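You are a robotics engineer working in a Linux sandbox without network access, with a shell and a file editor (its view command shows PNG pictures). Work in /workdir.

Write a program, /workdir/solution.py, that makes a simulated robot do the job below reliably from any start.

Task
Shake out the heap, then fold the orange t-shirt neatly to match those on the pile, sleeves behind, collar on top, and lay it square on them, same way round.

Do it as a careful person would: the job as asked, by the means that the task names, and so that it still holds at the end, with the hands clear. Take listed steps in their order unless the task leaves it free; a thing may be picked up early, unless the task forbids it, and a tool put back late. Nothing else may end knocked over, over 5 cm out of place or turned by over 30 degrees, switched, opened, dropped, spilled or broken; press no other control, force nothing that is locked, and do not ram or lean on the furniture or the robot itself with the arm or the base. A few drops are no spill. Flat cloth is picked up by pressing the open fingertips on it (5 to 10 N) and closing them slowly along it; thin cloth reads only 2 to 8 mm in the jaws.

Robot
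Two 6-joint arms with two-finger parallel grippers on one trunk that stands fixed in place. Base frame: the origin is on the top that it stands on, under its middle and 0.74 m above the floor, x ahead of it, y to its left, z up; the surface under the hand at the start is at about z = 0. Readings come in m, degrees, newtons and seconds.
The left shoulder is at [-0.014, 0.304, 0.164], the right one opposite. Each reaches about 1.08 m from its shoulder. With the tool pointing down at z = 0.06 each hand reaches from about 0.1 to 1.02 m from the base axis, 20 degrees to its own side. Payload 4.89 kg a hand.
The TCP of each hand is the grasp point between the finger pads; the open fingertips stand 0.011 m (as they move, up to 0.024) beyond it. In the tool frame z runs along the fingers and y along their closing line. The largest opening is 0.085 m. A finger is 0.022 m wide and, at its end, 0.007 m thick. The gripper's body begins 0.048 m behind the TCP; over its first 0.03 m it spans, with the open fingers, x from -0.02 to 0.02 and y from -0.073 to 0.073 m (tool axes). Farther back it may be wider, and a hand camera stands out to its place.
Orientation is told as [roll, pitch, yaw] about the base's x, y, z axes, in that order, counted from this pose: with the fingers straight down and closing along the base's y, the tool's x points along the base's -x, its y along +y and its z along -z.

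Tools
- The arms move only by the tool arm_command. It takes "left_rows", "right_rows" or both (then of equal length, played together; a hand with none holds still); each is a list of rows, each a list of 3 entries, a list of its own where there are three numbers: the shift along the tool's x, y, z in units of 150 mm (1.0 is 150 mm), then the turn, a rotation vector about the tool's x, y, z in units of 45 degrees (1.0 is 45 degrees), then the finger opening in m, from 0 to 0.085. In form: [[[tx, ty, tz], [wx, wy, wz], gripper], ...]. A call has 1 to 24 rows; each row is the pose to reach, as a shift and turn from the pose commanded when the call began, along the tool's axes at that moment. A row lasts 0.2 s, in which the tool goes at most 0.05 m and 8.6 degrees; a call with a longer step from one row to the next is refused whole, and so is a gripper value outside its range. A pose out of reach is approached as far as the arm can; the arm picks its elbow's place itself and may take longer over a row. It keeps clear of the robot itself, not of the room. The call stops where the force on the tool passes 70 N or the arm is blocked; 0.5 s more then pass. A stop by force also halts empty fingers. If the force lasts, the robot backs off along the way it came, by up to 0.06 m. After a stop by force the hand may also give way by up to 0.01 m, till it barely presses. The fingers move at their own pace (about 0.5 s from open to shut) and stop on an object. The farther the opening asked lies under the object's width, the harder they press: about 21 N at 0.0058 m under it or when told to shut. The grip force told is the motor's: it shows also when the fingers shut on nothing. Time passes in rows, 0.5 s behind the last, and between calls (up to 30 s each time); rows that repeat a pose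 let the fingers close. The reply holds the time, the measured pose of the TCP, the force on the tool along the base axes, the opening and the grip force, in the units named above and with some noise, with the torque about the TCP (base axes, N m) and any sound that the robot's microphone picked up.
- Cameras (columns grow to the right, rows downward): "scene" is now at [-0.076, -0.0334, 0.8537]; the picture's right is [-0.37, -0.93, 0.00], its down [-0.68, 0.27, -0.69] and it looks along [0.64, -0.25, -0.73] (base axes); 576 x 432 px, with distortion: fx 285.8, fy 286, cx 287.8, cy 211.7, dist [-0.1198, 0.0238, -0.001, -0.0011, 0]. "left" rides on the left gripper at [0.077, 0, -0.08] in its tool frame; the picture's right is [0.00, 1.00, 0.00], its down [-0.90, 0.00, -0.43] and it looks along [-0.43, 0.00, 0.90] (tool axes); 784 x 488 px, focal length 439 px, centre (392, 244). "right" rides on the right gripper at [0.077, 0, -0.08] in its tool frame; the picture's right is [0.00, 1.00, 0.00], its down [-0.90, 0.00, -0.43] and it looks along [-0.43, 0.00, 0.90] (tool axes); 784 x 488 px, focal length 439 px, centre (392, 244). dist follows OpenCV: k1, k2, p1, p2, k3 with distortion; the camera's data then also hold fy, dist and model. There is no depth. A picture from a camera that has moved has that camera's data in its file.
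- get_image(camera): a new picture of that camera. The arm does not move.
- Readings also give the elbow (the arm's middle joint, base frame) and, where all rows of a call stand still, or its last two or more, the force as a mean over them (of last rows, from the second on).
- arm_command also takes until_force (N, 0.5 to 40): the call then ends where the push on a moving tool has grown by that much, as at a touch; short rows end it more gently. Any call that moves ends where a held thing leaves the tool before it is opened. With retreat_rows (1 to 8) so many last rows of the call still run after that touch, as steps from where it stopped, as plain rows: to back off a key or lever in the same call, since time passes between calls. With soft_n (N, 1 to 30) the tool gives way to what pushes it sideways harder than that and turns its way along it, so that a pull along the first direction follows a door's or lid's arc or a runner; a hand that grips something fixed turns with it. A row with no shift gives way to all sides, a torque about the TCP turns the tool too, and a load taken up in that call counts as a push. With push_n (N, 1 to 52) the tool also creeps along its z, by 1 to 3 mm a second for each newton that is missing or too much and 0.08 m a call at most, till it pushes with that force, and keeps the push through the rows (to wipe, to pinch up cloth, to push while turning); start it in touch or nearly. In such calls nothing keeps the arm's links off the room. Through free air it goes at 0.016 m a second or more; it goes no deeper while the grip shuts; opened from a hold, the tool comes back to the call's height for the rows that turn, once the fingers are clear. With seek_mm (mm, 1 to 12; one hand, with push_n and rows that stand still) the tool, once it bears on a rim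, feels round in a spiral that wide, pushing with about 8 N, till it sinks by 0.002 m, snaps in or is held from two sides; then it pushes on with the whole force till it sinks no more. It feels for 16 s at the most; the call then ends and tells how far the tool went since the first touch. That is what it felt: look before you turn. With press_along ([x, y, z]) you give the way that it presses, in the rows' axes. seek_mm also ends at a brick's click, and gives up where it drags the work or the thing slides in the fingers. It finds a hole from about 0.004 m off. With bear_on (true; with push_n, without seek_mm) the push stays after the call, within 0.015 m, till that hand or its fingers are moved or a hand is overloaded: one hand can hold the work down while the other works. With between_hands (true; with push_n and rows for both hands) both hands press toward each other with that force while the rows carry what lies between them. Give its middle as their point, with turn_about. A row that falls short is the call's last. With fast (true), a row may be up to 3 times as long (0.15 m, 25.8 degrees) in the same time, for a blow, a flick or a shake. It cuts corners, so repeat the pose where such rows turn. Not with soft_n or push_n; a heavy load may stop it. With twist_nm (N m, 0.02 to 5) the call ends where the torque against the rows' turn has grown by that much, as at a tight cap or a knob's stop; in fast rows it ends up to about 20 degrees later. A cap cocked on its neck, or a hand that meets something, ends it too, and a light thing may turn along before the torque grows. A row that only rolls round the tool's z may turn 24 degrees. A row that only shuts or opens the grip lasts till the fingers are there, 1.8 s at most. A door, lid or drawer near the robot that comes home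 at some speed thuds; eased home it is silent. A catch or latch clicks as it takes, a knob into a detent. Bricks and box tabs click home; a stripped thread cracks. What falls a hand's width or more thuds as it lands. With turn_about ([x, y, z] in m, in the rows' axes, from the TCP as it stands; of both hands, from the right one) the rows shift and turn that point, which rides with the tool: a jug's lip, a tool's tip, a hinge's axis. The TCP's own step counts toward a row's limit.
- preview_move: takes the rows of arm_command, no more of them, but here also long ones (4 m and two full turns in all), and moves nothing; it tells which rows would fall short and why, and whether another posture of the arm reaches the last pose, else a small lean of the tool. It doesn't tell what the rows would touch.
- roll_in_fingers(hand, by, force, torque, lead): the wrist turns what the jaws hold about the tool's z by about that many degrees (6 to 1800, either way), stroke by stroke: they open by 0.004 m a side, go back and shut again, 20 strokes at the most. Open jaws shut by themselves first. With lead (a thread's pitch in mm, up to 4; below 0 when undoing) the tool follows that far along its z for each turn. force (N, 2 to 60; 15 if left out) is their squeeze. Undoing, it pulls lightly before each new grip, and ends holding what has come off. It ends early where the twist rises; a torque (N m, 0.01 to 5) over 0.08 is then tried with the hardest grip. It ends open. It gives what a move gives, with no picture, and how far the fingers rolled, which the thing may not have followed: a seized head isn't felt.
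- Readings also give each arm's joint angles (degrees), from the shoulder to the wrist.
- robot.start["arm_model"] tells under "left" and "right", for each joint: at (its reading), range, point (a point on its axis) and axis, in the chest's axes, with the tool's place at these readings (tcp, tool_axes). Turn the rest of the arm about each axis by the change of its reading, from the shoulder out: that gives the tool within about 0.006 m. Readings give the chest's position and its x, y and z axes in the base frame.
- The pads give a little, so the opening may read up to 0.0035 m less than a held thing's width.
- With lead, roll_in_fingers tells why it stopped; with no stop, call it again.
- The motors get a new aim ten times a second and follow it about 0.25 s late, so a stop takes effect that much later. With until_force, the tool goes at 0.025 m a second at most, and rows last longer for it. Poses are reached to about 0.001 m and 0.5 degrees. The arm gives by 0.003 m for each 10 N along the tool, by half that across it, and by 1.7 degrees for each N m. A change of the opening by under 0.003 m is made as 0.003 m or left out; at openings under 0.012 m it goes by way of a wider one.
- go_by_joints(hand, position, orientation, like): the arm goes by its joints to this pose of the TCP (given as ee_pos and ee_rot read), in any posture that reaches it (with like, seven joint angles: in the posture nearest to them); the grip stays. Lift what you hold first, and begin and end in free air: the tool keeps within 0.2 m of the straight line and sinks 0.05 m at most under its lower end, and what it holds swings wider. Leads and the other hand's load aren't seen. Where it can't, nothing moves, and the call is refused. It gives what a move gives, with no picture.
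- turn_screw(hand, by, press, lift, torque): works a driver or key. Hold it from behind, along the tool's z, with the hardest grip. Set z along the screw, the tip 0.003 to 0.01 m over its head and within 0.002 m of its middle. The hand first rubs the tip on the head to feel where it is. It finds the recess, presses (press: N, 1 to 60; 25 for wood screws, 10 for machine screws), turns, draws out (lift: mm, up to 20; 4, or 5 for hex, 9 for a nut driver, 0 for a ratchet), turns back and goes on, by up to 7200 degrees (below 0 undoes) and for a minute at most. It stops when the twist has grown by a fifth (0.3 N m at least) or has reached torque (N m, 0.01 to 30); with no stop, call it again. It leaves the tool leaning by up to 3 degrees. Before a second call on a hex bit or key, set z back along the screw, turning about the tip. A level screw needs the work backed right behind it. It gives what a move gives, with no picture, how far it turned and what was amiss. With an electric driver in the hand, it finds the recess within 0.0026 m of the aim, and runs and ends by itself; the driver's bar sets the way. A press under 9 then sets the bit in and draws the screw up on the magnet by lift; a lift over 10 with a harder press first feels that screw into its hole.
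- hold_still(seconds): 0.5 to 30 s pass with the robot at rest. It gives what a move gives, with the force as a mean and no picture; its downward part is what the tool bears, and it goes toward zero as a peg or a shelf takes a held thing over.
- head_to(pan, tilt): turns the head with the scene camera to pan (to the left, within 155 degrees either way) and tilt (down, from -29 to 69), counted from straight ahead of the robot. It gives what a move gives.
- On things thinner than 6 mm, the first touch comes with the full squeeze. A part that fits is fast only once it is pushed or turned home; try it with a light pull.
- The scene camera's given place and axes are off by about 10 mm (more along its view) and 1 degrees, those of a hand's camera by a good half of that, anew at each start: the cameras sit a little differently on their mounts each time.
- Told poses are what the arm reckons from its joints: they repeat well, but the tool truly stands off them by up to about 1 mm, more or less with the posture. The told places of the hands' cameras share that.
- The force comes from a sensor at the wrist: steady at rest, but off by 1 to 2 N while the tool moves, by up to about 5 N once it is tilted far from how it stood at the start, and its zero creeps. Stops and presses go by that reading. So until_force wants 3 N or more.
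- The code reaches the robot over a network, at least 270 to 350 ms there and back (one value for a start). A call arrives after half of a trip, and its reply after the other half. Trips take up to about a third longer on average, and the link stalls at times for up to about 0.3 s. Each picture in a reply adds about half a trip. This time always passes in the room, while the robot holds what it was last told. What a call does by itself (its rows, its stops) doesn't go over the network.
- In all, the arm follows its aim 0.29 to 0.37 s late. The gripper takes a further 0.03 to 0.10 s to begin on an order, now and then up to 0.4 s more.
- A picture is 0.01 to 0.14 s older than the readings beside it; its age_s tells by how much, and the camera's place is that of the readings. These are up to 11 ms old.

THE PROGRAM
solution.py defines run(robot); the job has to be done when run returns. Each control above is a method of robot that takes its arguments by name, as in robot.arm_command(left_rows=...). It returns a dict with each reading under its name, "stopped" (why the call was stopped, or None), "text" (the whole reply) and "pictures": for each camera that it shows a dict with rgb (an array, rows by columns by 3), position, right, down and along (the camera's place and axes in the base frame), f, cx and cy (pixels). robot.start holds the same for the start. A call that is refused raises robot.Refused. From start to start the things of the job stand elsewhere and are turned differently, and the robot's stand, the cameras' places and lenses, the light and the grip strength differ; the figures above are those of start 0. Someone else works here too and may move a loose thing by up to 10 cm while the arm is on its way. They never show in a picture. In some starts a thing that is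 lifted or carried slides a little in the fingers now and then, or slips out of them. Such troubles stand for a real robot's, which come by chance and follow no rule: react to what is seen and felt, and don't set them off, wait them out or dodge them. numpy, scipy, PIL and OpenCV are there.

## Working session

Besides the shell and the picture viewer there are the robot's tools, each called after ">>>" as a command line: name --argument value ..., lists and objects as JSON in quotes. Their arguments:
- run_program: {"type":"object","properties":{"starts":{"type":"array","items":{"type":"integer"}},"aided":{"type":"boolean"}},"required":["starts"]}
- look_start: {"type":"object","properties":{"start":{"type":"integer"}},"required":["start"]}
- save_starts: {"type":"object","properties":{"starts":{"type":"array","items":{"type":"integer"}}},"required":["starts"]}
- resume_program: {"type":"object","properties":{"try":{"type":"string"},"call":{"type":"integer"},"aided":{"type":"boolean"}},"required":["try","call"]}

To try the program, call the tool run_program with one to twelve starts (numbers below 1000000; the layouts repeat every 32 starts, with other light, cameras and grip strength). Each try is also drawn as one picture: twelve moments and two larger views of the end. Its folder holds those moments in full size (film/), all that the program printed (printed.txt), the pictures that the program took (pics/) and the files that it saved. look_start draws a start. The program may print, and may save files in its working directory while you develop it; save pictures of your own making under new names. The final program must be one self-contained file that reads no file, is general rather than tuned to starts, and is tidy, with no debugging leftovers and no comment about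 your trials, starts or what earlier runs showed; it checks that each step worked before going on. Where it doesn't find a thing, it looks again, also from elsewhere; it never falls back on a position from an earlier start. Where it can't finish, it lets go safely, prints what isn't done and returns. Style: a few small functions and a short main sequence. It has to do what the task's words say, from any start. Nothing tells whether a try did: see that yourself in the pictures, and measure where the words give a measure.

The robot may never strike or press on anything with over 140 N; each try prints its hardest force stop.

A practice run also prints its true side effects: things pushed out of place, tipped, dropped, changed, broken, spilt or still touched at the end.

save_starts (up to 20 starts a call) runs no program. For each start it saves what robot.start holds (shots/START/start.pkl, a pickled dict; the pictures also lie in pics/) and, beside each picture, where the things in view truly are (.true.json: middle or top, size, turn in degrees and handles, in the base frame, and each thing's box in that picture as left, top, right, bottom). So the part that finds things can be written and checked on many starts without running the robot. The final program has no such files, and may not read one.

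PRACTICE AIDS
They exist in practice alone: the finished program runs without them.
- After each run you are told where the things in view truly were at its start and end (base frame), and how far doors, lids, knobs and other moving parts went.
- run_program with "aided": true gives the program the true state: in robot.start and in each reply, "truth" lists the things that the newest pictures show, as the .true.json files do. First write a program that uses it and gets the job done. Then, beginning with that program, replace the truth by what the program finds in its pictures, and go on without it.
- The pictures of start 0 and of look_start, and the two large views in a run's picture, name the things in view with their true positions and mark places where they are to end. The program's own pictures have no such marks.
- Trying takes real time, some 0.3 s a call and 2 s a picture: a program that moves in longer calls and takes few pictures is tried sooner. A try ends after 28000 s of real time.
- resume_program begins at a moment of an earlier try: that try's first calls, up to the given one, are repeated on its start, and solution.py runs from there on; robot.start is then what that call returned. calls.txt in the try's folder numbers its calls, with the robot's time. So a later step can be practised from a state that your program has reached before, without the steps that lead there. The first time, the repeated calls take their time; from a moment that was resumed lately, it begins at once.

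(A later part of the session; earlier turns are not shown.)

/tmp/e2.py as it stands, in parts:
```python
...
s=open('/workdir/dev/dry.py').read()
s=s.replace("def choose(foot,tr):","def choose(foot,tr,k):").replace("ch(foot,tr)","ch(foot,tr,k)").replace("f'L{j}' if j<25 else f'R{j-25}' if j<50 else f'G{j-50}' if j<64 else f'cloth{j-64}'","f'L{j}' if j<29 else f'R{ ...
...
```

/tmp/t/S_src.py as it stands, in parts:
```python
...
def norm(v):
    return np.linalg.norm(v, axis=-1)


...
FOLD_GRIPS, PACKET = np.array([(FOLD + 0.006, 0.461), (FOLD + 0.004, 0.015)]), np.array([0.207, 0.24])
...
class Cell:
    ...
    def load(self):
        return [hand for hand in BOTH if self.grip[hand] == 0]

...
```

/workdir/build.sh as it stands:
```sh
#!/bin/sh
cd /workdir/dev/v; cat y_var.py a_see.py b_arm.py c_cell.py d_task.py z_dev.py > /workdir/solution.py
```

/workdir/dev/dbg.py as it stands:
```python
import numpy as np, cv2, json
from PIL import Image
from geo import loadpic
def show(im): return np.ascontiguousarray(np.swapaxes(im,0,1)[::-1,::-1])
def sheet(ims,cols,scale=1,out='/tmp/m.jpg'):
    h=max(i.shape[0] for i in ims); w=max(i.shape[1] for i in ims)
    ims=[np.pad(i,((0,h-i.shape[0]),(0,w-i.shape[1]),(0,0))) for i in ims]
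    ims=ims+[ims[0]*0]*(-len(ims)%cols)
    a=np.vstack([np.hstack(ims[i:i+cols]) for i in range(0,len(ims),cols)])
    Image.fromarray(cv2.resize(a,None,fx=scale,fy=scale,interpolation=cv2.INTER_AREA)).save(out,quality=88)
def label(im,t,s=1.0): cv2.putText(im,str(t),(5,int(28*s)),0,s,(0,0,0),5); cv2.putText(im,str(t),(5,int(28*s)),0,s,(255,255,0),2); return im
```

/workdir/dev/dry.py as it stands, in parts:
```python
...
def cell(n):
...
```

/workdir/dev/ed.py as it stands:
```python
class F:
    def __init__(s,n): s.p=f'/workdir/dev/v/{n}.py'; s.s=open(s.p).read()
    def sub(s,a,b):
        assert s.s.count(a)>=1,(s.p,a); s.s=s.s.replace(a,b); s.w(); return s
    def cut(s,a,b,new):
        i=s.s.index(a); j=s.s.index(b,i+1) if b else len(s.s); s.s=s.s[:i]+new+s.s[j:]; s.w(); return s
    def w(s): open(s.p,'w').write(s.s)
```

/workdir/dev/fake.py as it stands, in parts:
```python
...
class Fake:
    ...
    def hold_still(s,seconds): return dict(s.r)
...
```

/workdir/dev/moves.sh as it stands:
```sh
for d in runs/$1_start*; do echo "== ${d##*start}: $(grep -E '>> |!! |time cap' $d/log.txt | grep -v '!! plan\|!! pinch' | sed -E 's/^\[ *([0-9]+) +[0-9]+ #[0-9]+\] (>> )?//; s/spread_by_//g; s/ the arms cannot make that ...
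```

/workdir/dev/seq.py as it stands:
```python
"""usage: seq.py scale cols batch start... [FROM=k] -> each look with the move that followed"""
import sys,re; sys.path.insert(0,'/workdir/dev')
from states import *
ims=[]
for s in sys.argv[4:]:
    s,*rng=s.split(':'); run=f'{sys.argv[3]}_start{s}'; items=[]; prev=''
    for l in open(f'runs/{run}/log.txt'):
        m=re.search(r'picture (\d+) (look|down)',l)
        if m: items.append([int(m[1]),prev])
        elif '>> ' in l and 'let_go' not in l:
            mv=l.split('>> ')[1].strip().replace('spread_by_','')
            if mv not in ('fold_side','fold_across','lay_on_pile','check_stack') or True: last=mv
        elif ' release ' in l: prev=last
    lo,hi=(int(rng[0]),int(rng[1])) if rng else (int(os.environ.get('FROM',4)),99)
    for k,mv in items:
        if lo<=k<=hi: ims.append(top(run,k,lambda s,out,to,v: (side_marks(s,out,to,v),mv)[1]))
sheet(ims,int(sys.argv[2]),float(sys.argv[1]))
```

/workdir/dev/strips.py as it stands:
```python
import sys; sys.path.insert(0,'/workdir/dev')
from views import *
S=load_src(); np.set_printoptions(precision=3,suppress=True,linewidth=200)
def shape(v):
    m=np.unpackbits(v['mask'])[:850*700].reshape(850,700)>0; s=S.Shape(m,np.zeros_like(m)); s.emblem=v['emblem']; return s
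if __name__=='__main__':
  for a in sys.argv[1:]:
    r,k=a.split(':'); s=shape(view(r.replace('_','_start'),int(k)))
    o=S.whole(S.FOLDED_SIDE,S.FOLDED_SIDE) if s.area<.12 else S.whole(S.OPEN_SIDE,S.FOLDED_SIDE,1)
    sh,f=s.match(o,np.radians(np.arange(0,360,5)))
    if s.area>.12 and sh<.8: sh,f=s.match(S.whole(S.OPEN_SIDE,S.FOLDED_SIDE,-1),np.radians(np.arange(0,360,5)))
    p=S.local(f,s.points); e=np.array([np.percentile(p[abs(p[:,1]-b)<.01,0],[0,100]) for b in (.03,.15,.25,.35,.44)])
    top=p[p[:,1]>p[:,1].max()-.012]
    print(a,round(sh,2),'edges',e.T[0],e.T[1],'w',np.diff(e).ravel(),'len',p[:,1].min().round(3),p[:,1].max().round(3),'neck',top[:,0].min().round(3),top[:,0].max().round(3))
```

View /tmp/m.jpg

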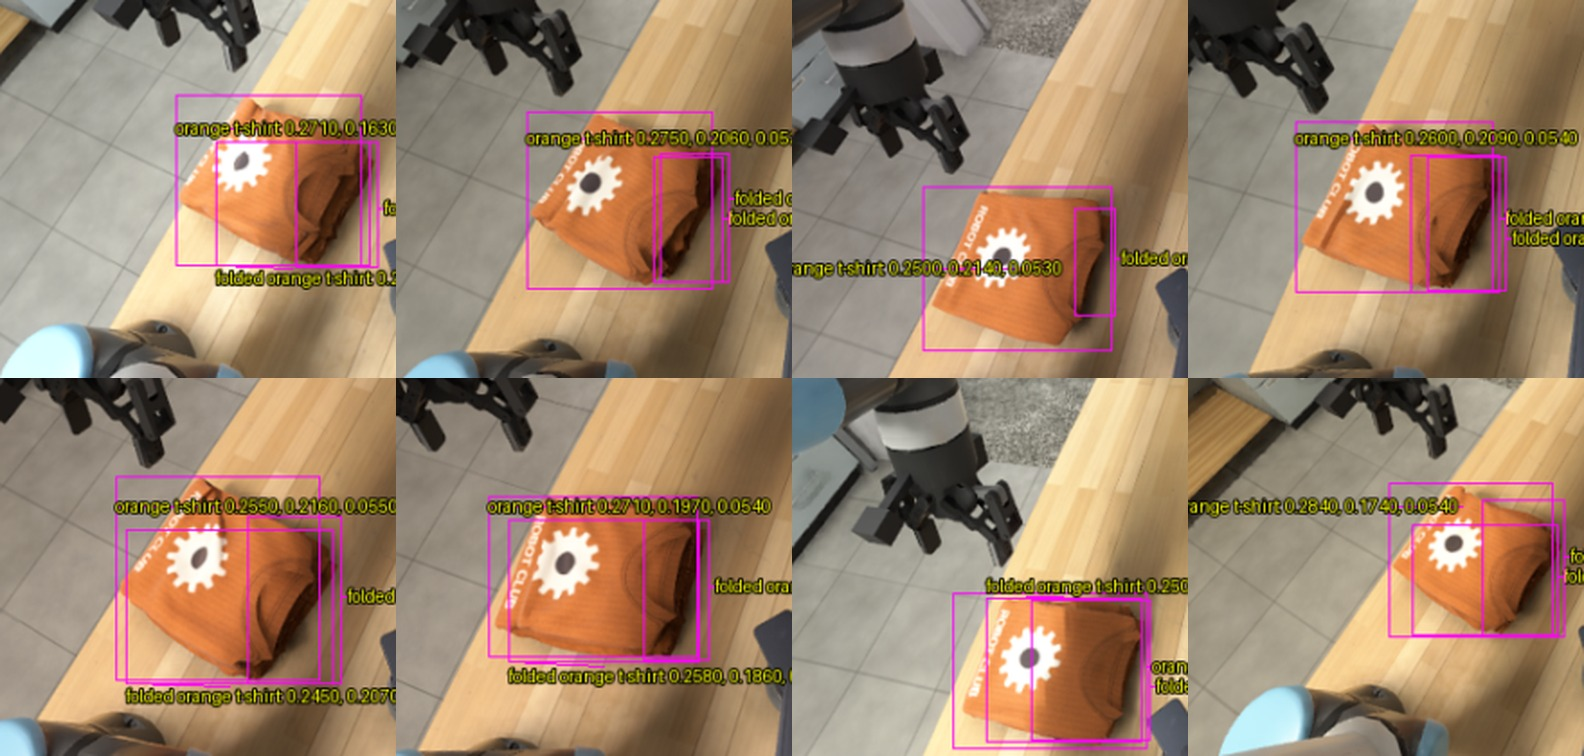

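```bash
cd /workdir; cat > dev/v/y_var.py <<'EOF'
import os
try: _n = int(os.getcwd().split('start')[-1].split('_')[0])
except ValueError: _n = int(os.environ.get('N', 0))
V = dict(twist=90, lean=40, crease=.243, in_a=.02, in_b=.012, w=.04, end_z=.02, cap=4000, open_a=.04, cuff_in=.012, open_b=.028, cuff=.007, hem=.009, once=True, fold=.099)
V.update([dict(d_open=.036, d_in=.013), dict(d_open=.03, d_in=.01), dict(d_open=.045, d_in=.007)][_n // 32 % 3])
V['d_end'] = .096 + .5 * (.0385 - V['d_in'] - V['d_open'] / 2)
EOF
cat > /tmp/e.py <<'EOF'
import sys; sys.path.insert(0,'/workdir/dev')
from ed import F
F('d_task').sub("    if V['pause'] or thickness < 0.004:\n        cell.robot.hold_still(seconds=0.8)\n","    cell.robot.hold_still(seconds=0.8)\n").sub("size[1] / 2 - 0.016", "size[1] / 2 - V['d_in']").sub("(pile, 0.096,","(pile, V['d_end'],").sub("size), 0.045, 0.004)","size), V['d_open'], 0.004)").sub("max(edge, size[axis] / 2) + 0.015","max(edge, PACKET[axis] / 2) + 0.015")
EOF
python3 /tmp/e.py; sh build.sh; python3 -c "import solution as s; print(s.V, s.FOLD)"
```

```text
{'twist': 90, 'lean': 40, 'crease': 0.243, 'in_a': 0.02, 'in_b': 0.012, 'w': 0.04, 'end_z': 0.02, 'cap': 4000, 'open_a': 0.04, 'cuff_in': 0.012, 'open_b': 0.028, 'cuff': 0.007, 'hem': 0.009, 'once': True, 'fold': 0.099, 'd_open': 0.036, 'd_in': 0.013, 'd_end': 0.09975} 0.099
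```

>>> run_program --starts '[672,675,680,686,705,708,713,719,738,741,746,758]' --aided true

```text
start 672: the program ran to its end; ended at 245 s after 84 calls; force stops 0; side effects: none; picture: runs/017_start672/film.png
truly, at the start (base frame, m): orange t-shirt middle [0.45, -0.391, 0.002], its own corners (two of the hem, then the upper outer ends) [[0.502, -0.705, 0.002], [0.762, -0.449, 0.003], [0.557, -0.109, 0.003], [0.165, -0.494, 0.003]], the middle of its top edge [0.293, -0.232, 0.002], 100% lying open; folded orange t-shirt middle [0.253, 0.147, 0.031], turned 135.0 degrees; folded orange t-shirt middle [0.249, 0.139, 0.01], turned 132.0 degrees
truly, at the end (base frame, m): orange t-shirt middle [0.255, 0.153, 0.054], its own corners (two of the hem, then the upper outer ends) [[0.214, 0.033, 0.046], [0.13, 0.132, 0.049], [0.267, 0.085, 0.056], [0.171, 0.169, 0.055]], the middle of its top edge [0.157, 0.076, 0.042], 28% lying open; folded orange t-shirt middle [0.253, 0.147, 0.031], turned 135.0 degrees; folded orange t-shirt middle [0.249, 0.139, 0.01], turned 132.0 degrees

start 675: the program ran to its end; ended at 251 s after 84 calls; force stops 0; side effects: none; picture: runs/017_start675/film.png
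truly, at the start (base frame, m): orange t-shirt middle [0.457, -0.311, 0.002], its own corners (two of the hem, then the upper outer ends) [[0.513, -0.623, 0.002], [0.77, -0.364, 0.003], [0.56, -0.027, 0.003], [0.174, -0.416, 0.003]], the middle of its top edge [0.298, -0.153, 0.002], 100% lying open
truly, at the end (base frame, m): orange t-shirt middle [0.258, 0.174, 0.054], its own corners (two of the hem, then the upper outer ends) [[0.213, 0.043, 0.049], [0.122, 0.152, 0.043], [0.287, 0.102, 0.057], [0.191, 0.199, 0.054]], the middle of its top edge [0.193, 0.07, 0.049], 27% lying open; folded orange t-shirt middle [0.254, 0.175, 0.031], turned 137.0 degrees; folded orange t-shirt middle [0.252, 0.165, 0.01], turned 135.0 degrees

start 680: the program ran to its end; ended at 235 s after 77 calls; force stops 0; side effects: none; picture: runs/017_start680/film.png
truly, at the start (base frame, m): orange t-shirt middle [0.466, -0.299, 0.002], its own corners (two of the hem, then the upper outer ends) [[0.514, -0.613, 0.002], [0.777, -0.361, 0.003], [0.576, -0.018, 0.003], [0.18, -0.398, 0.003]], the middle of its top edge [0.31, -0.138, 0.002], 100% lying open
truly, at the end (base frame, m): orange t-shirt middle [0.24, 0.196, 0.054], its own corners (two of the hem, then the upper outer ends) [[0.208, 0.054, 0.038], [0.117, 0.158, 0.052], [0.258, 0.146, 0.049], [0.166, 0.213, 0.056]], the middle of its top edge [0.148, 0.111, 0.043], 28% lying open; folded orange t-shirt middle [0.24, 0.186, 0.031], turned 139.0 degrees; folded orange t-shirt middle [0.237, 0.173, 0.01], turned 136.0 degrees

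start 686: the program ran to its end; ended at 232 s after 83 calls; force stops 0; side effects: none; picture: runs/017_start686/film.png
truly, at the start (base frame, m): orange t-shirt middle [0.431, -0.253, 0.002], its own corners (two of the hem, then the upper outer ends) [[0.485, -0.566, 0.002], [0.744, -0.309, 0.003], [0.537, 0.03, 0.003], [0.147, -0.356, 0.003]], the middle of its top edge [0.274, -0.094, 0.002], 100% lying open; folded orange t-shirt middle [0.244, 0.208, 0.031], turned 130.0 degrees; folded orange t-shirt middle [0.237, 0.203, 0.01], turned 127.0 degrees
truly, at the end (base frame, m): orange t-shirt middle [0.234, 0.213, 0.052], its own corners (two of the hem, then the upper outer ends) [[0.208, 0.06, 0.058], [0.094, 0.214, 0.046], [0.218, 0.15, 0.047], [0.166, 0.207, 0.054]], the middle of its top edge [0.141, 0.136, 0.042], 30% lying open; folded orange t-shirt middle [0.236, 0.203, 0.01], turned 127.0 degrees

start 705: the program ran to its end; ended at 492 s after 147 calls; force stops 0; side effects: none; picture: runs/017_start705/film.png
truly, at the start (base frame, m): orange t-shirt middle [0.456, -0.384, 0.002], its own corners (two of the hem, then the upper outer ends) [[0.507, -0.697, 0.002], [0.768, -0.442, 0.003], [0.564, -0.101, 0.003], [0.171, -0.485, 0.003]], the middle of its top edge [0.3, -0.223, 0.002], 100% lying open; folded orange t-shirt middle [0.248, 0.115, 0.031], turned 140.0 degrees; folded orange t-shirt middle [0.245, 0.101, 0.01], turned 137.0 degrees
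truly, at the end (base frame, m): orange t-shirt middle [0.457, -0.237, 0.003], its own corners (two of the hem, then the upper outer ends) [[0.242, -0.458, 0.005], [0.583, -0.517, 0.013], [0.719, -0.162, 0.008], [0.218, -0.079, 0.001]], the middle of its top edge [0.491, -0.028, 0.002], 99% lying open
This attempt failed: the shirt slipped from the fingers.

start 708: the program ran to its end; ended at 235 s after 80 calls; force stops 0; side effects: none; picture: runs/017_start708/film.png
truly, at the start (base frame, m): orange t-shirt middle [0.477, -0.295, 0.002], its own corners (two of the hem, then the upper outer ends) [[0.533, -0.608, 0.002], [0.789, -0.349, 0.003], [0.58, -0.011, 0.003], [0.193, -0.401, 0.003]], the middle of its top edge [0.318, -0.138, 0.002], 100% lying open; folded orange t-shirt middle [0.269, 0.187, 0.031], turned 133.0 degrees; folded orange t-shirt middle [0.264, 0.179, 0.01], turned 131.0 degrees
truly, at the end (base frame, m): orange t-shirt middle [0.266, 0.194, 0.054], its own corners (two of the hem, then the upper outer ends) [[0.227, 0.071, 0.048], [0.17, 0.183, 0.048], [0.224, 0.135, 0.048], [0.21, 0.226, 0.061]], the middle of its top edge [0.184, 0.117, 0.046], 28% lying open; folded orange t-shirt middle [0.269, 0.187, 0.031], turned 133.0 degrees; folded orange t-shirt middle [0.264, 0.179, 0.01], turned 131.0 degrees

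start 713: the program ran to its end; ended at 252 s after 88 calls; force stops 0; side effects: none; picture: runs/017_start713/film.png
truly, at the start (base frame, m): orange t-shirt middle [0.459, -0.368, 0.002], its own corners (two of the hem, then the upper outer ends) [[0.516, -0.68, 0.002], [0.772, -0.42, 0.003], [0.561, -0.084, 0.003], [0.176, -0.475, 0.003]], the middle of its top edge [0.299, -0.211, 0.002], 100% lying open; folded orange t-shirt middle [0.25, 0.109, 0.031], turned 137.0 degrees; folded orange t-shirt middle [0.247, 0.099, 0.01], turned 135.0 degrees
truly, at the end (base frame, m): orange t-shirt middle [0.254, 0.126, 0.057], its own corners (two of the hem, then the upper outer ends) [[0.226, -0.033, 0.057], [0.145, 0.106, 0.056], [0.269, 0.061, 0.055], [0.202, 0.151, 0.057]], the middle of its top edge [0.168, 0.041, 0.051], 25% lying open; folded orange t-shirt middle [0.25, 0.109, 0.031], turned 137.0 degrees; folded orange t-shirt middle [0.247, 0.099, 0.01], turned 135.0 degrees

start 719: the program ran to its end; ended at 231 s after 79 calls; force stops 0; side effects: none; picture: runs/017_start719/film.png
truly, at the start (base frame, m): orange t-shirt middle [0.458, -0.307, 0.002], its own corners (two of the hem, then the upper outer ends) [[0.515, -0.619, 0.002], [0.771, -0.36, 0.003], [0.561, -0.022, 0.003], [0.175, -0.413, 0.003]], the middle of its top edge [0.299, -0.149, 0.002], 100% lying open
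truly, at the end (base frame, m): orange t-shirt middle [0.262, 0.188, 0.053], its own corners (two of the hem, then the upper outer ends) [[0.213, 0.086, 0.049], [0.112, 0.168, 0.052], [0.293, 0.132, 0.05], [0.185, 0.183, 0.053]], the middle of its top edge [0.166, 0.107, 0.049], 28% lying open; folded orange t-shirt middle [0.261, 0.17, 0.01], turned 138.0 degrees

start 738: the program ran to its end; ended at 403 s after 125 calls; force stops 0; side effects: none; picture: runs/017_start738/film.png
truly, at the start (base frame, m): orange t-shirt middle [0.452, -0.32, 0.002], its own corners (two of the hem, then the upper outer ends) [[0.504, -0.633, 0.002], [0.764, -0.377, 0.003], [0.559, -0.037, 0.003], [0.167, -0.422, 0.003]], the middle of its top edge [0.295, -0.16, 0.002], 100% lying open
truly, at the end (base frame, m): orange t-shirt middle [0.247, 0.186, 0.052], its own corners (two of the hem, then the upper outer ends) [[0.258, 0.044, 0.048], [0.11, 0.16, 0.044], [0.246, 0.122, 0.047], [0.182, 0.18, 0.053]], the middle of its top edge [0.158, 0.099, 0.035], 31% lying open; folded orange t-shirt middle [0.256, 0.166, 0.01], turned 140.0 degrees
This attempt failed: the shirt did not come down flat.

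start 741: the program ran to its end; ended at 227 s after 78 calls; force stops 0; side effects: none; picture: runs/017_start741/film.png
truly, at the start (base frame, m): orange t-shirt middle [0.449, -0.326, 0.002], its own corners (two of the hem, then the upper outer ends) [[0.503, -0.638, 0.002], [0.762, -0.381, 0.003], [0.554, -0.042, 0.003], [0.165, -0.43, 0.003]], the middle of its top edge [0.291, -0.167, 0.002], 100% lying open
truly, at the end (base frame, m): orange t-shirt middle [0.256, 0.195, 0.052], its own corners (two of the hem, then the upper outer ends) [[0.256, 0.045, 0.049], [0.123, 0.145, 0.05], [0.273, 0.126, 0.053], [0.2, 0.188, 0.047]], the middle of its top edge [0.191, 0.091, 0.045], 29% lying open; folded orange t-shirt middle [0.258, 0.186, 0.031], turned 146.0 degrees; folded orange t-shirt middle [0.259, 0.169, 0.01], turned 144.0 degrees

start 746: the program ran to its end; ended at 248 s after 79 calls; force stops 0; side effects: none; picture: runs/017_start746/film.png
truly, at the start (base frame, m): orange t-shirt middle [0.453, -0.311, 0.002], its own corners (two of the hem, then the upper outer ends) [[0.508, -0.623, 0.002], [0.765, -0.365, 0.003], [0.556, -0.027, 0.003], [0.169, -0.416, 0.003]], the middle of its top edge [0.294, -0.153, 0.002], 100% lying open; folded orange t-shirt middle [0.282, 0.173, 0.031], turned 129.0 degrees; folded orange t-shirt middle [0.273, 0.169, 0.01], turned 126.0 degrees
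truly, at the end (base frame, m): orange t-shirt middle [0.284, 0.184, 0.054], its own corners (two of the hem, then the upper outer ends) [[0.227, 0.055, 0.049], [0.168, 0.153, 0.043], [0.291, 0.113, 0.055], [0.221, 0.214, 0.059]], the middle of its top edge [0.191, 0.114, 0.051], 27% lying open; folded orange t-shirt middle [0.282, 0.173, 0.031], turned 129.0 degrees; folded orange t-shirt middle [0.273, 0.169, 0.01], turned 126.0 degrees

start 758: the program ran to its end; ended at 232 s after 78 calls; force stops 0; side effects: none; picture: runs/017_start758/film.png
truly, at the start (base frame, m): orange t-shirt middle [0.507, -0.334, 0.002], its own corners (two of the hem, then the upper outer ends) [[0.567, -0.646, 0.002], [0.82, -0.384, 0.003], [0.607, -0.049, 0.003], [0.225, -0.443, 0.003]], the middle of its top edge [0.346, -0.178, 0.002], 100% lying open; folded orange t-shirt middle [0.29, 0.157, 0.031], turned 145.0 degrees; folded orange t-shirt middle [0.291, 0.14, 0.01], turned 142.0 degrees
truly, at the end (base frame, m): orange t-shirt middle [0.298, 0.16, 0.054], its own corners (two of the hem, then the upper outer ends) [[0.291, 0.034, 0.046], [0.168, 0.113, 0.048], [0.332, 0.094, 0.057], [0.228, 0.158, 0.055]], the middle of its top edge [0.212, 0.07, 0.043], 28% lying open; folded orange t-shirt middle [0.29, 0.157, 0.031], turned 145.0 degrees; folded orange t-shirt middle [0.291, 0.14, 0.01], turned 142.0 degrees
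```

```bash
cd /workdir; sh dev/moves.sh 017; python3 dev/flare.py 017; python3 dev/finals.py 017 > /tmp/f.txt; cut -c1-230 /tmp/f.txt; for f in runs/017_start*/log.txt; do echo "$f: $(sed -n '/>> lay_on/,/>> check/p' $f | grep 'shut\|call\|!!' | sed 's/.*shut 10//; s/.*call.*/CALL/' | tr '\n' ';')"; done; python3 - <<'EOF'
import pickle,glob,numpy as np
for d in sorted(glob.glob('runs/017_start*')):
    f=sorted(glob.glob(d+'/view*.pkl'))[-1]
    v=pickle.load(open(f,'rb')); t=v['truth']; t=t['things'] if isinstance(t,dict) else t
    for x in t:
        if 'lies_open' in x:
            c=np.array(x['own_corners']); print(f,x['top_z'],np.linalg.norm(c[0]-c[1]).round(3),np.linalg.norm(c[2]-c[3]).round(3))
EOF
python3 dev/crop.py 0.9 4 $(tail -1 /tmp/f.txt)
```

```text
== 672: A,B,C,D,check_stack,time cap,  [ 3318  244 #81] end
== 675: A,B,C,D,check_stack,time cap,  [ 3375  250 #81] end
== 680: A,B,C,D,check_stack,time cap,  [ 2522  234 #74] end
== 686: A,B,C,D,check_stack,time cap,  [ 3121  232 #80] end
== 705: A,B,!! B the shirt slipped from the fingers,let_go,dangle,ends,shoulders,side,shoulders,side,time cap,  [ 4134  491 #147] en
== 708: A,B,C,D,check_stack,time cap,  [ 3242  234 #77] end
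== 713: A,B,C,D,check_stack,time cap,  [ 3569  251 #85] end
== 719: A,B,C,D,check_stack,time cap,  [ 2734  231 #76] end
== 738: A,B,!! check the shirt did not come down flat,!! B the shirt did not come down flat,let_go,side,shoulders,A,B,C,D,check_stack,time cap,  [ 3664  402 #122] en
== 741: A,B,C,D,check_stack,time cap,  [ 2779  226 #75] end
== 746: A,B,C,D,check_stack,time cap,  [ 2775  247 #76] end
== 758: A,B,C,D,check_stack,time cap,  [ 2711  232 #75] end
017_start672 [ 187  197  207  221  226  227 -115  112 -131  119  201]
017_start675 [ 197  198  206  211  214  216 -103  113 -129  122  199]
017_start680 [ 203  207  213  217  220  220 -111  109 -130  126  200]
017_start686 [ 202  206  217  225  233  234 -119  115 -133  120  197]
017_start708 [ 195  212  224  234  237  240 -127  113 -119  123  201]
017_start713 [ 192  194  202  211  212  212 -110  102 -122  129  210]
017_start719 [ 192  199  206  216  223  223 -118  105 -136  119  207]
017_start738 [ 209  219  230  241  241  246 -127  119 -131  120  212]
017_start741 [ 202  207  216  222  227  229 -123  107 -127  123  210]
017_start746 [ 199  203  208  209  208  217 -108  109 -131  124  196]
017_start758 [ 191  199  208  215  217  222 -100  121 -125  126  210]
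017 mean [ 197.  204.  212.  220.  223.  226. -115.  111. -129.  123.  204.] 
    sd [ 6.  7.  8.  9. 10. 10.  9.  6.  5.  3.  6.]
017_start672 7 pile [0.206 0.223] med [0.106 0.101 0.117 0.1  ] out [0.009 0.012 0.014 0.02 ] emb [-0.004  0.035] turn -2.0 fill 0.93
017_start675 7 pile [0.206 0.226] med [0.099 0.107 0.121 0.106] out [0.004 0.006 0.008 0.016] emb [0.01  0.038] turn 2.0 fill 0.98
017_start680 7 pile [0.206 0.225] med [0.11  0.102 0.119 0.115] out [0.001 0.007 0.011 0.011] emb [0.004 0.039] turn 0.0 fill 0.96
017_start686 7 pile [0.209 0.226] med [0.114 0.102 0.124 0.118] out [0.004 0.013 0.009 0.002] emb [-0.006  0.031] turn 0.0 fill 0.97
017_start708 7 pile [0.204 0.224] med [0.117 0.107 0.11  0.111] out [0.01  0.006 0.009 0.012] emb [-0.006  0.04 ] turn 1.0 fill 0.95
017_start713 7 pile [0.205 0.226] med [0.105 0.098 0.109 0.118] out [0.005 0.005 0.014 0.01 ] emb [-0.003  0.052] turn -4.0 fill 0.97
017_start719 7 pile [0.206 0.225] med [0.108 0.098 0.126 0.111] out [0.011 0.007 0.01  0.009] emb [-0.004  0.035] turn 0.0 fill 0.96
017_start738 11 pile [0.205 0.226] med [0.12  0.11  0.125 0.117] out [0.007 0.009 0.006 0.002] emb [-0.014  0.024] turn -3.0 fill 0.97
017_start741 7 pile [0.205 0.226] med [0.116 0.1   0.118 0.119] out [0.007 0.007 0.009 0.004] emb [-0.011  0.04 ] turn -1.0 fill 0.97
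017_start746 7 pile [0.207 0.227] med [0.107 0.1   0.113 0.115] out [0.001 0.009 0.018 0.009] emb [-0.008  0.047] turn 5.0 fill 0.98
017_start758 7 pile [0.205 0.225] med [0.099 0.108 0.116 0.12 ] out [0.002 0.013 0.009 0.006] emb [-0.007  0.036] turn 3.0 fill 0.97
017_672:7:.056 017_675:7:.056 017_680:7:.056 017_686:7:.056 017_708:7:.056 017_713:7:.056 017_719:7:.056 017_738:11:.056 017_741:7:.056 017_746:7:.056 017_758:7:.056
runs/017_start672/log.txt:  l 12deg w0.0039 r 12deg w0.0055; l 12deg w0.0055;
runs/017_start675/log.txt:  l 12deg w0.0044 r 12deg w0.002; r 12deg w0.0064;
runs/017_start680/log.txt:  l 13deg w0.0077 r 0deg w0.0053;
runs/017_start686/log.txt:  l 12deg w0.0061 r 12deg w0.0026; r 12deg w0.0077;
runs/017_start705/log.txt: 
runs/017_start708/log.txt:  l 15deg w0.004 r 3deg w0.0036; r 3deg w0.0056;
runs/017_start713/log.txt:  l 16deg w0.0036 r 24deg w0.0; l 16deg w0.0067 r 24deg w0.0028; r 23deg w0.0039;
runs/017_start719/log.txt:  l 15deg w0.0048 r 6deg w0.0048;
runs/017_start738/log.txt:  l 12deg w0.0057 r 5deg w0.0048;
runs/017_start741/log.txt:  l 12deg w0.0055 r 12deg w0.0053;
runs/017_start746/log.txt:  l 13deg w0.0047 r 1deg w0.0077;
runs/017_start758/log.txt:  l 12deg w0.0043 r 3deg w0.0032; r 3deg w0.0076;
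runs/017_start672/view07.pkl 0.074 0.13 0.128
runs/017_start675/view07.pkl 0.078 0.142 0.137
runs/017_start680/view07.pkl 0.078 0.139 0.114
runs/017_start686/view07.pkl 0.078 0.192 0.077
runs/017_start705/view10.pkl 0.017 0.346 0.508
runs/017_start708/view07.pkl 0.078 0.126 0.093
runs/017_start713/view07.pkl 0.088 0.161 0.112
runs/017_start719/view07.pkl 0.079 0.13 0.119
runs/017_start738/view11.pkl 0.073 0.188 0.087
runs/017_start741/view07.pkl 0.085 0.166 0.096
runs/017_start746/view07.pkl 0.085 0.115 0.123
runs/017_start758/view07.pkl 0.078 0.146 0.122
```

View /tmp/m.jpg

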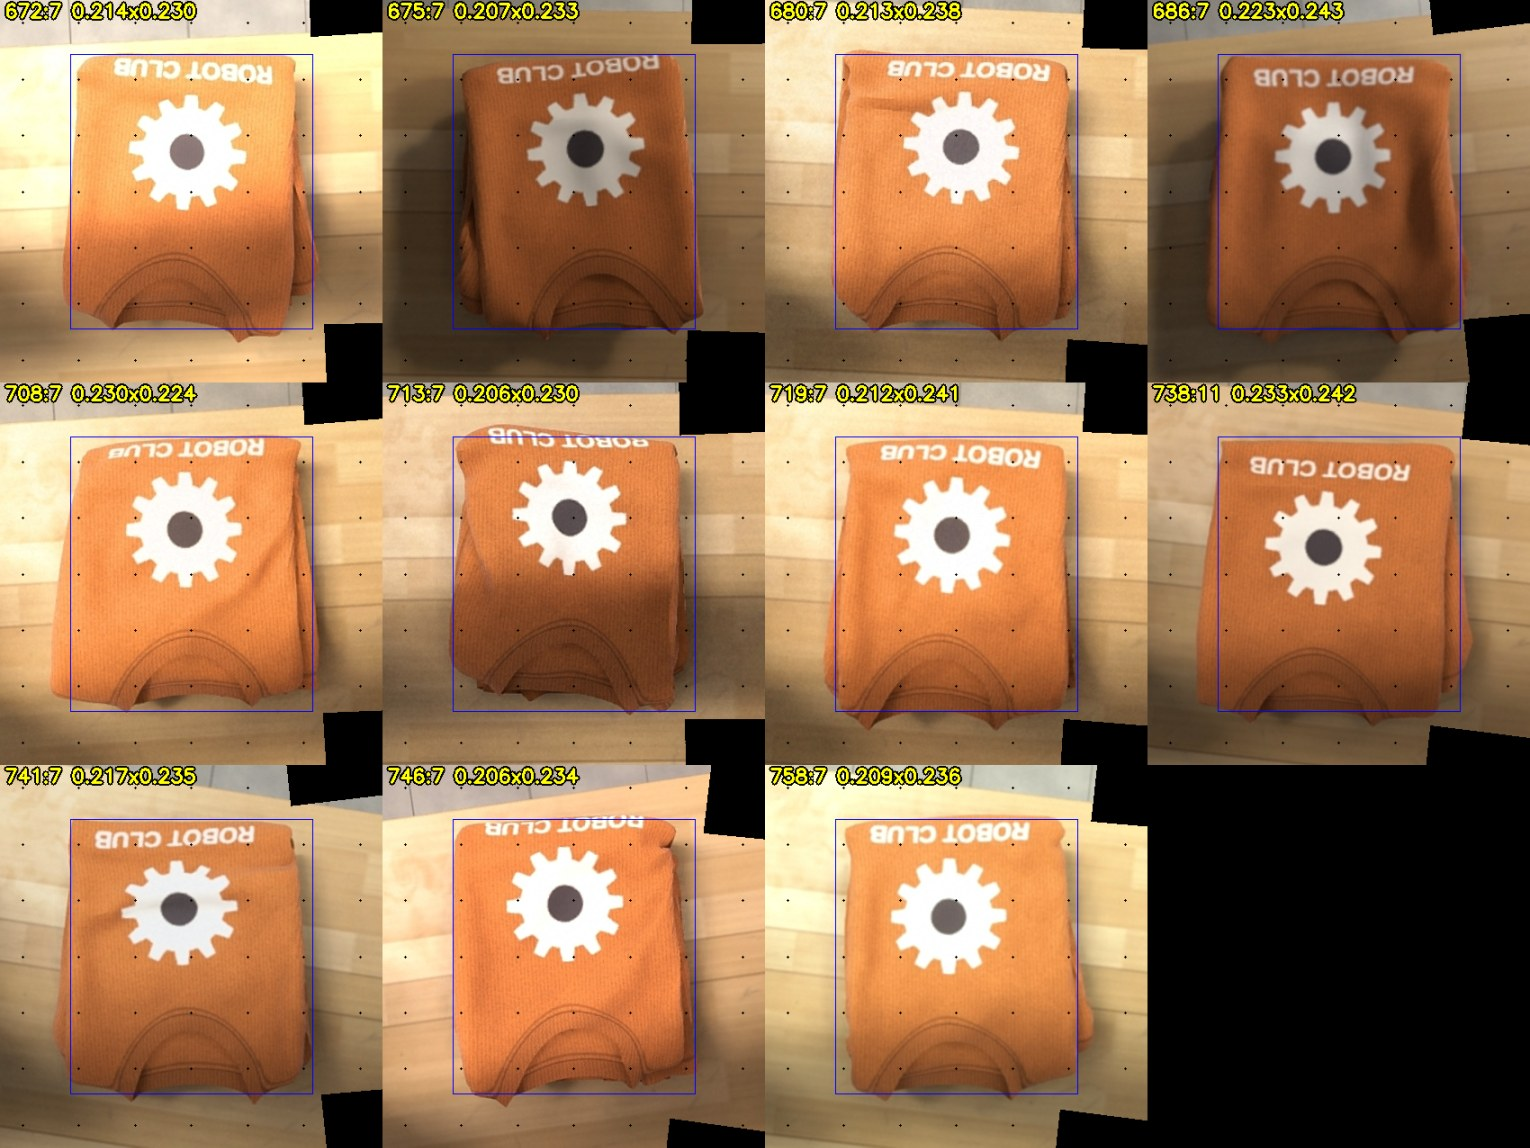

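```bash
cd /workdir; grep -v truth runs/017_start705/log.txt | sed -n '/>> turn_over/,$p' | cut -c1-200 | head -75; echo; grep -v truth runs/017_start738/log.txt | sed -n '/>> turn_over/,/>> let_go/p' | cut -c1-200 | head -20; python3 dev/seq.py 0.5 5 017 705
```

```text
[  118   46 #19] >> turn_over
[  196   46 #19] choose ((6, 3), [5.948 5.994 5.933 5.788 6.07  6.108]) 
[  242   46 #19] choose ((6, 3), [ 6.001  5.239  5.856 18.376 18.89   6.59 ]) 
[  256   46 #19] plan (8, (19, 2, 6)) 
[  306   84 #23] aim [-0. -0.] [ 0. -0.]
[  512   94 #25]   shut 10 l 1deg w0.0052 r 25deg w0.0036
[  512   94 #25] pinch  l[ 0.389 -0.168  0.002][-46.  -0.   1.] F[-0.  0. 10.] w0.0052 r[ 0.704 -0.49   0.007][-46. -17.  18.] F[-1.  0. 12.] w0.0036
[ 1084  108 #29] release l[0.451 0.106 0.016][-138.  -12.   16.] F[ 0.  1. -1.] w0.0029 r[ 0.119 -0.199  0.013][-138.   20.    6.] F[ 1. -0.  1.] w0.0031
[ 1170  112 #31] turn_over (1, [ 0.176 -0.28   0.739]) 
[ 1170  112 #31] >> fold_side
[ 1188  121 #35] picture 3 look 2
[ 1188  121 #35] side 0.65
[ 1188  121 #35] look Shape(area 0.141 c [ 0.383 -0.146] emb None) 
[ 1188  121 #35] check [ 0.162 -0.277  0.731] 
[ 1188  121 #35] plan (0, (16, 2, 6)) 
[ 1202  129 #38] aim [ 0. -0.] [-0.     0.004]
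[ 1338  138 #40]   shut 10 l 0deg w0.0021 r 21deg w0.0013
[ 1338  138 #40] pinch  l[ 0.617 -0.221  0.002][42. -0.  0.] F[-2.  2. 11.] w0.0021 r[ 0.282 -0.383  0.005][42. 15. 14.] F[ 1. -0.  3.] w0.0013
[ 1374  140 #41]   call: stopped in row 4 (right hand): the held thing left the tool; the commanded pose is now the measured one model 0.012 k47 l[ 0.579 -0.177  0.104][42.  0. -0.] F[ 1.  1. -1.] w0.
[ 1374  140 #41] !! fold_side the shirt slipped from the fingers
[ 1374  140 #41] >> let_go
[ 1417  142 #42] release l[ 0.498 -0.265  0.06 ][42.  0. -0.] F[-0. -0. -0.] w0.0021 r[ 0.19  -0.458  0.043][42. 33.  1.] F[-0.  0.  1.] w0.0848
[ 1452  146 #44] let_go  l[ 0.499 -0.265  0.19 ][42.  0. -0.] F[ 0.  1. -0.] w0.0299 r[ 0.19  -0.458  0.043][42. 33.  1.] F[-0.  0.  1.] w0.0848
[ 1465  152 #47] picture 4 look 2
[ 1465  152 #47] side 3.45
[ 1465  152 #47] look Shape(area 0.117 c [ 0.355 -0.167] emb None) 
[ 1465  152 #47] fold_lines () 
[ 1466  152 #47] >> dangle
[ 1467  152 #47] choose ((6, 3), [0. 0. 0. 0. 0. 0.]) 
[ 1468  152 #47] plan (0, (19, 2, 6)) 
[ 1483  162 #49] aim [0. 0.] [ 0.004 -0.   ]
[ 1624  170 #51]   shut 10 r 27deg w0.006
[ 1624  170 #51] pinch  l[0.4  0.34 0.42][45.  0. -0.] F[ 0.  0. -0.] w0.0853 r[ 0.129 -0.21   0.008][10. 26.  5.] F[ 1. -3. 12.] w0.006
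[ 1926  183 #54] release l[0.399 0.34  0.42 ][45. -0.  0.] F[ 1.  0. -1.] w0.0853 r[ 0.395 -0.053  0.016][-3.  1. 20.] F[ 1. -1.  0.] w0.0047
[ 2003  192 #59] picture 5 look 2
[ 2003  192 #59] side 4.47
[ 2003  192 #59] look Shape(area 0.068 c [ 0.418 -0.285] emb None) 
[ 2003  192 #59] fold_lines () 
[ 2003  192 #59] >> spread_by_ends
[ 2008  192 #59] choose ((6, 3), [0.579 0.427 0.335 1.449 1.449 0.964]) 
[ 2013  192 #59] choose ((6, 3), [0.    0.011 0.    0.149 0.    0.   ]) 
[ 2015  192 #59] plan (8, (19, 2, 6)) 
[ 2046  213 #63] aim [-0. -0.] [-0.  0.]
[ 2116  218 #65]   shut 10 l 0deg w0.0057 r 3deg w0.0036
[ 2116  218 #65] pinch  l[ 0.403 -0.056  0.005][-81.  -0.   0.] F[ 1.  1. 11.] w0.0057 r[ 0.476 -0.514  0.001][-81.  -1.   2.] F[-3.  1. 11.] w0.0036
[ 2309  226 #67]   call: stopped in row 2 (right hand): the force on the tool changed by as much as was asked; the commanded pose now lies on the row's line, as far along as the tool got model 0.012 k
[ 2309  226 #67] stretch (13, 2, 6) l[0.384 0.132 0.416][-46.   3.   0.] F[ 2. -2. -0.] w0.0052 r[ 0.758 -0.252  0.415][-46. -12.   9.] F[-1.  2. -0.] w0.0036
[ 2469  235 #70] release l[ 0.071 -0.191  0.015][-46.   4.   8.] F[0. 0. 0.] w0.0052 r[ 0.434 -0.564  0.014][-46. -17. -12.] F[-2.  2.  0.] w0.0036
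[ 2523  245 #75] picture 6 look 2
[ 2523  245 #75] side 1.62
[ 2523  245 #75] look Shape(area 0.134 c [ 0.327 -0.275] emb None) 
[ 2523  245 #75] fold_lines () 
[ 2524  245 #75] find_shoulders [ 0.028 -0.293 -0.039] 
[ 2524  245 #75] >> spread_by_shoulders
[ 2528  245 #75] choose ((6, 3), [0.    0.    0.    0.388 1.133 0.87 ]) 
[ 2531  245 #75] choose ((6, 3), [1.157 1.165 1.398 0.    0.    0.   ]) 
[ 2536  245 #75] plan (11, (19, 2, 6)) 
[ 2566  268 #79] aim [-0. -0.] [-0. -0.]
[ 2605  273 #81]   shut 10 l 0deg w0.0031 r 0deg w0.0023
[ 2605  273 #81] pinch  l[ 0.476 -0.172  0.002][-94.   0.   0.] F[-2.  2. 10.] w0.0031 r[ 0.46  -0.442  0.002][-93.   0.  -0.] F[-2.  0. 11.] w0.0023
[ 2681  280 #83] stretch (13, 2, 6) l[ 0.252 -0.024  0.466][11.  1.  1.] F[ 0.  0. -1.] w0.0029 r[0.527 0.03  0.465][10. -2. -2.] F[-1.  0. -0.] w0.0023
[ 2854  289 #86] release l[ 0.349 -0.509  0.013][11. -0. 16.] F[ 1.  1. -1.] w0.0029 r[ 0.624 -0.46   0.016][11. -5. -1.] F[-1.  1.  1.] w0.0023
[ 2984  309 #94] picture 7 look 3
[ 2984  309 #94] side 2.37
[ 2984  309 #94] look Shape(area 0.164 c [ 0.444 -0.309] emb [ 0.463 -0.374]) 
[ 2984  309 #94] fold_lines () 
[ 2985  309 #94] >> spread_by_side
[ 2990  309 #94] choose ((6, 3), [0.009 0.009 0.009 0.009 0.009 0.009]) 
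[ 2995  309 #94] choose ((6, 3), [2.536 3.264 2.41  1.116 0.985 1.464]) 
[ 2995  309 #94] plan (0, (19, 2, 6)) 
[ 3024  327 #97] aim [ 0. -0.] [ 0. -0.]
[ 3099  332 #99]   shut 10 l 0deg w0.0031 r 4deg w0.0044
[ 3099  332 #99] pinch  l[ 0.54  -0.062  0.002][114.   0.  -0.] F[-2.  2. 12.] w0.0031 r[ 0.673 -0.355  0.005][114.  -2.   3.] F[-2.  1.  9.] w0.0044
[ 3279  340 #101]   call: stopped in row 1 (right hand): the force on the tool changed by as much as was asked; the commanded pose now lies on the row's line, as far along as the tool got model 0.020 
[ 3279  340 #101] stretch (13, 2, 6) l[0.227 0.071 0.493][65. -0.  1.] F[-1. -2. -1.] w0.0031 r[ 0.074 -0.262  0.495][65.  3. 13.] F[ 2.  2. -1.] w0.0044

[  117   44 #18] >> turn_over
[  172   44 #18] choose ((6, 3), [3.012 3.623 3.561 3.756 4.195 4.496]) 
[  248   44 #18] choose ((6, 3), [ 2.023  2.374  2.289 12.832 12.475 12.85 ]) 
[  275   44 #18] plan (6, (19, 2, 6)) 
[  329   79 #21] aim [-0.004 -0.   ] [ 0. -0.]
[  516   88 #23]   shut 10 l 1deg w0.004 r 41deg w0.0048
[  516   88 #23] pinch  l[ 0.38  -0.104  0.002][-45.  -0.   0.] F[-1. -2. 11.] w0.004 r[ 0.703 -0.422  0.008][135. -30.  29.] F[-1.  3. 11.] w0.0048
[  893  103 #27] release l[0.469 0.146 0.015][-141.  -14.   16.] F[-0. -1.  1.] w0.0036 r[ 0.118 -0.143  0.015][ 39. -12.  15.] F[1. 1. 0.] w0.0023
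[  939  107 #29] turn_over (1, [ 0.171 -0.227  0.691]) 
[  939  107 #29] >> fold_side
[  962  116 #33] picture 3 look 2
[  962  116 #33] side 2.86
[  962  116 #33] look Shape(area 0.137 c [ 0.385 -0.098] emb None) 
[  963  116 #33] !! check the shirt did not come down flat
[  963  116 #33] !! fold_side the shirt did not come down flat
[  963  116 #33] >> let_go
[ 2129  228 #69] >> turn_over
[ 2140  228 #69] choose ((6, 3), [2.535 1.974 2.562 7.385 8.173 7.543]) 
[ 2152  228 #69] choose ((6, 3), [1.786 1.834 1.856 7.722 7.777 7.793]) 
[ 2152  228 #69] plan (0, (19, 2, 6)) 
```

View /tmp/m.jpg

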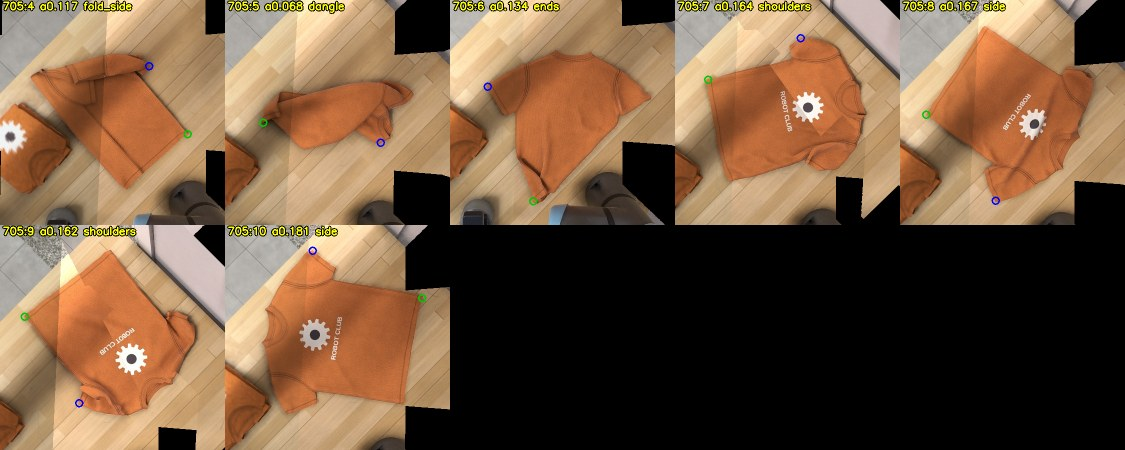

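```bash
cd /workdir; for f in runs/01[3-7]_start*/log.txt; do sed -n '/>> fold_side/,/>> \(fold_across\|let_go\)/p' $f | grep 'shut\|slipped' | sed 's/.*shut 10//; s/.*!!/!!/' | tr '\n' ';'; done | tr ';' '\n' | sed 's/[0-9]*deg //g' | tr -s ' ' '\n' | grep '^w\|slipped' | sort | uniq -c; grep -h "slipped" runs/01[2-7]_start*/log.txt | cut -c1-100
```

```text
      1 slipped
      1 w0.0013
      1 w0.0014
      2 w0.0015
      1 w0.0016
     10 w0.0019
     14 w0.002
     13 w0.0021
      3 w0.0022
      7 w0.0023
     18 w0.0024
      8 w0.0025
      2 w0.0026
      6 w0.0027
      5 w0.0028
      7 w0.0029
      3 w0.0031
      6 w0.0032
      3 w0.0033
      1 w0.0034
      5 w0.0035
      5 w0.0036
      1 w0.004
      1 w0.0041
      1 w0.0043
[ 1207  189 #60] !! fold_across the shirt slipped from the fingers
[ 1374  140 #41] !! fold_side the shirt slipped from the fingers
```

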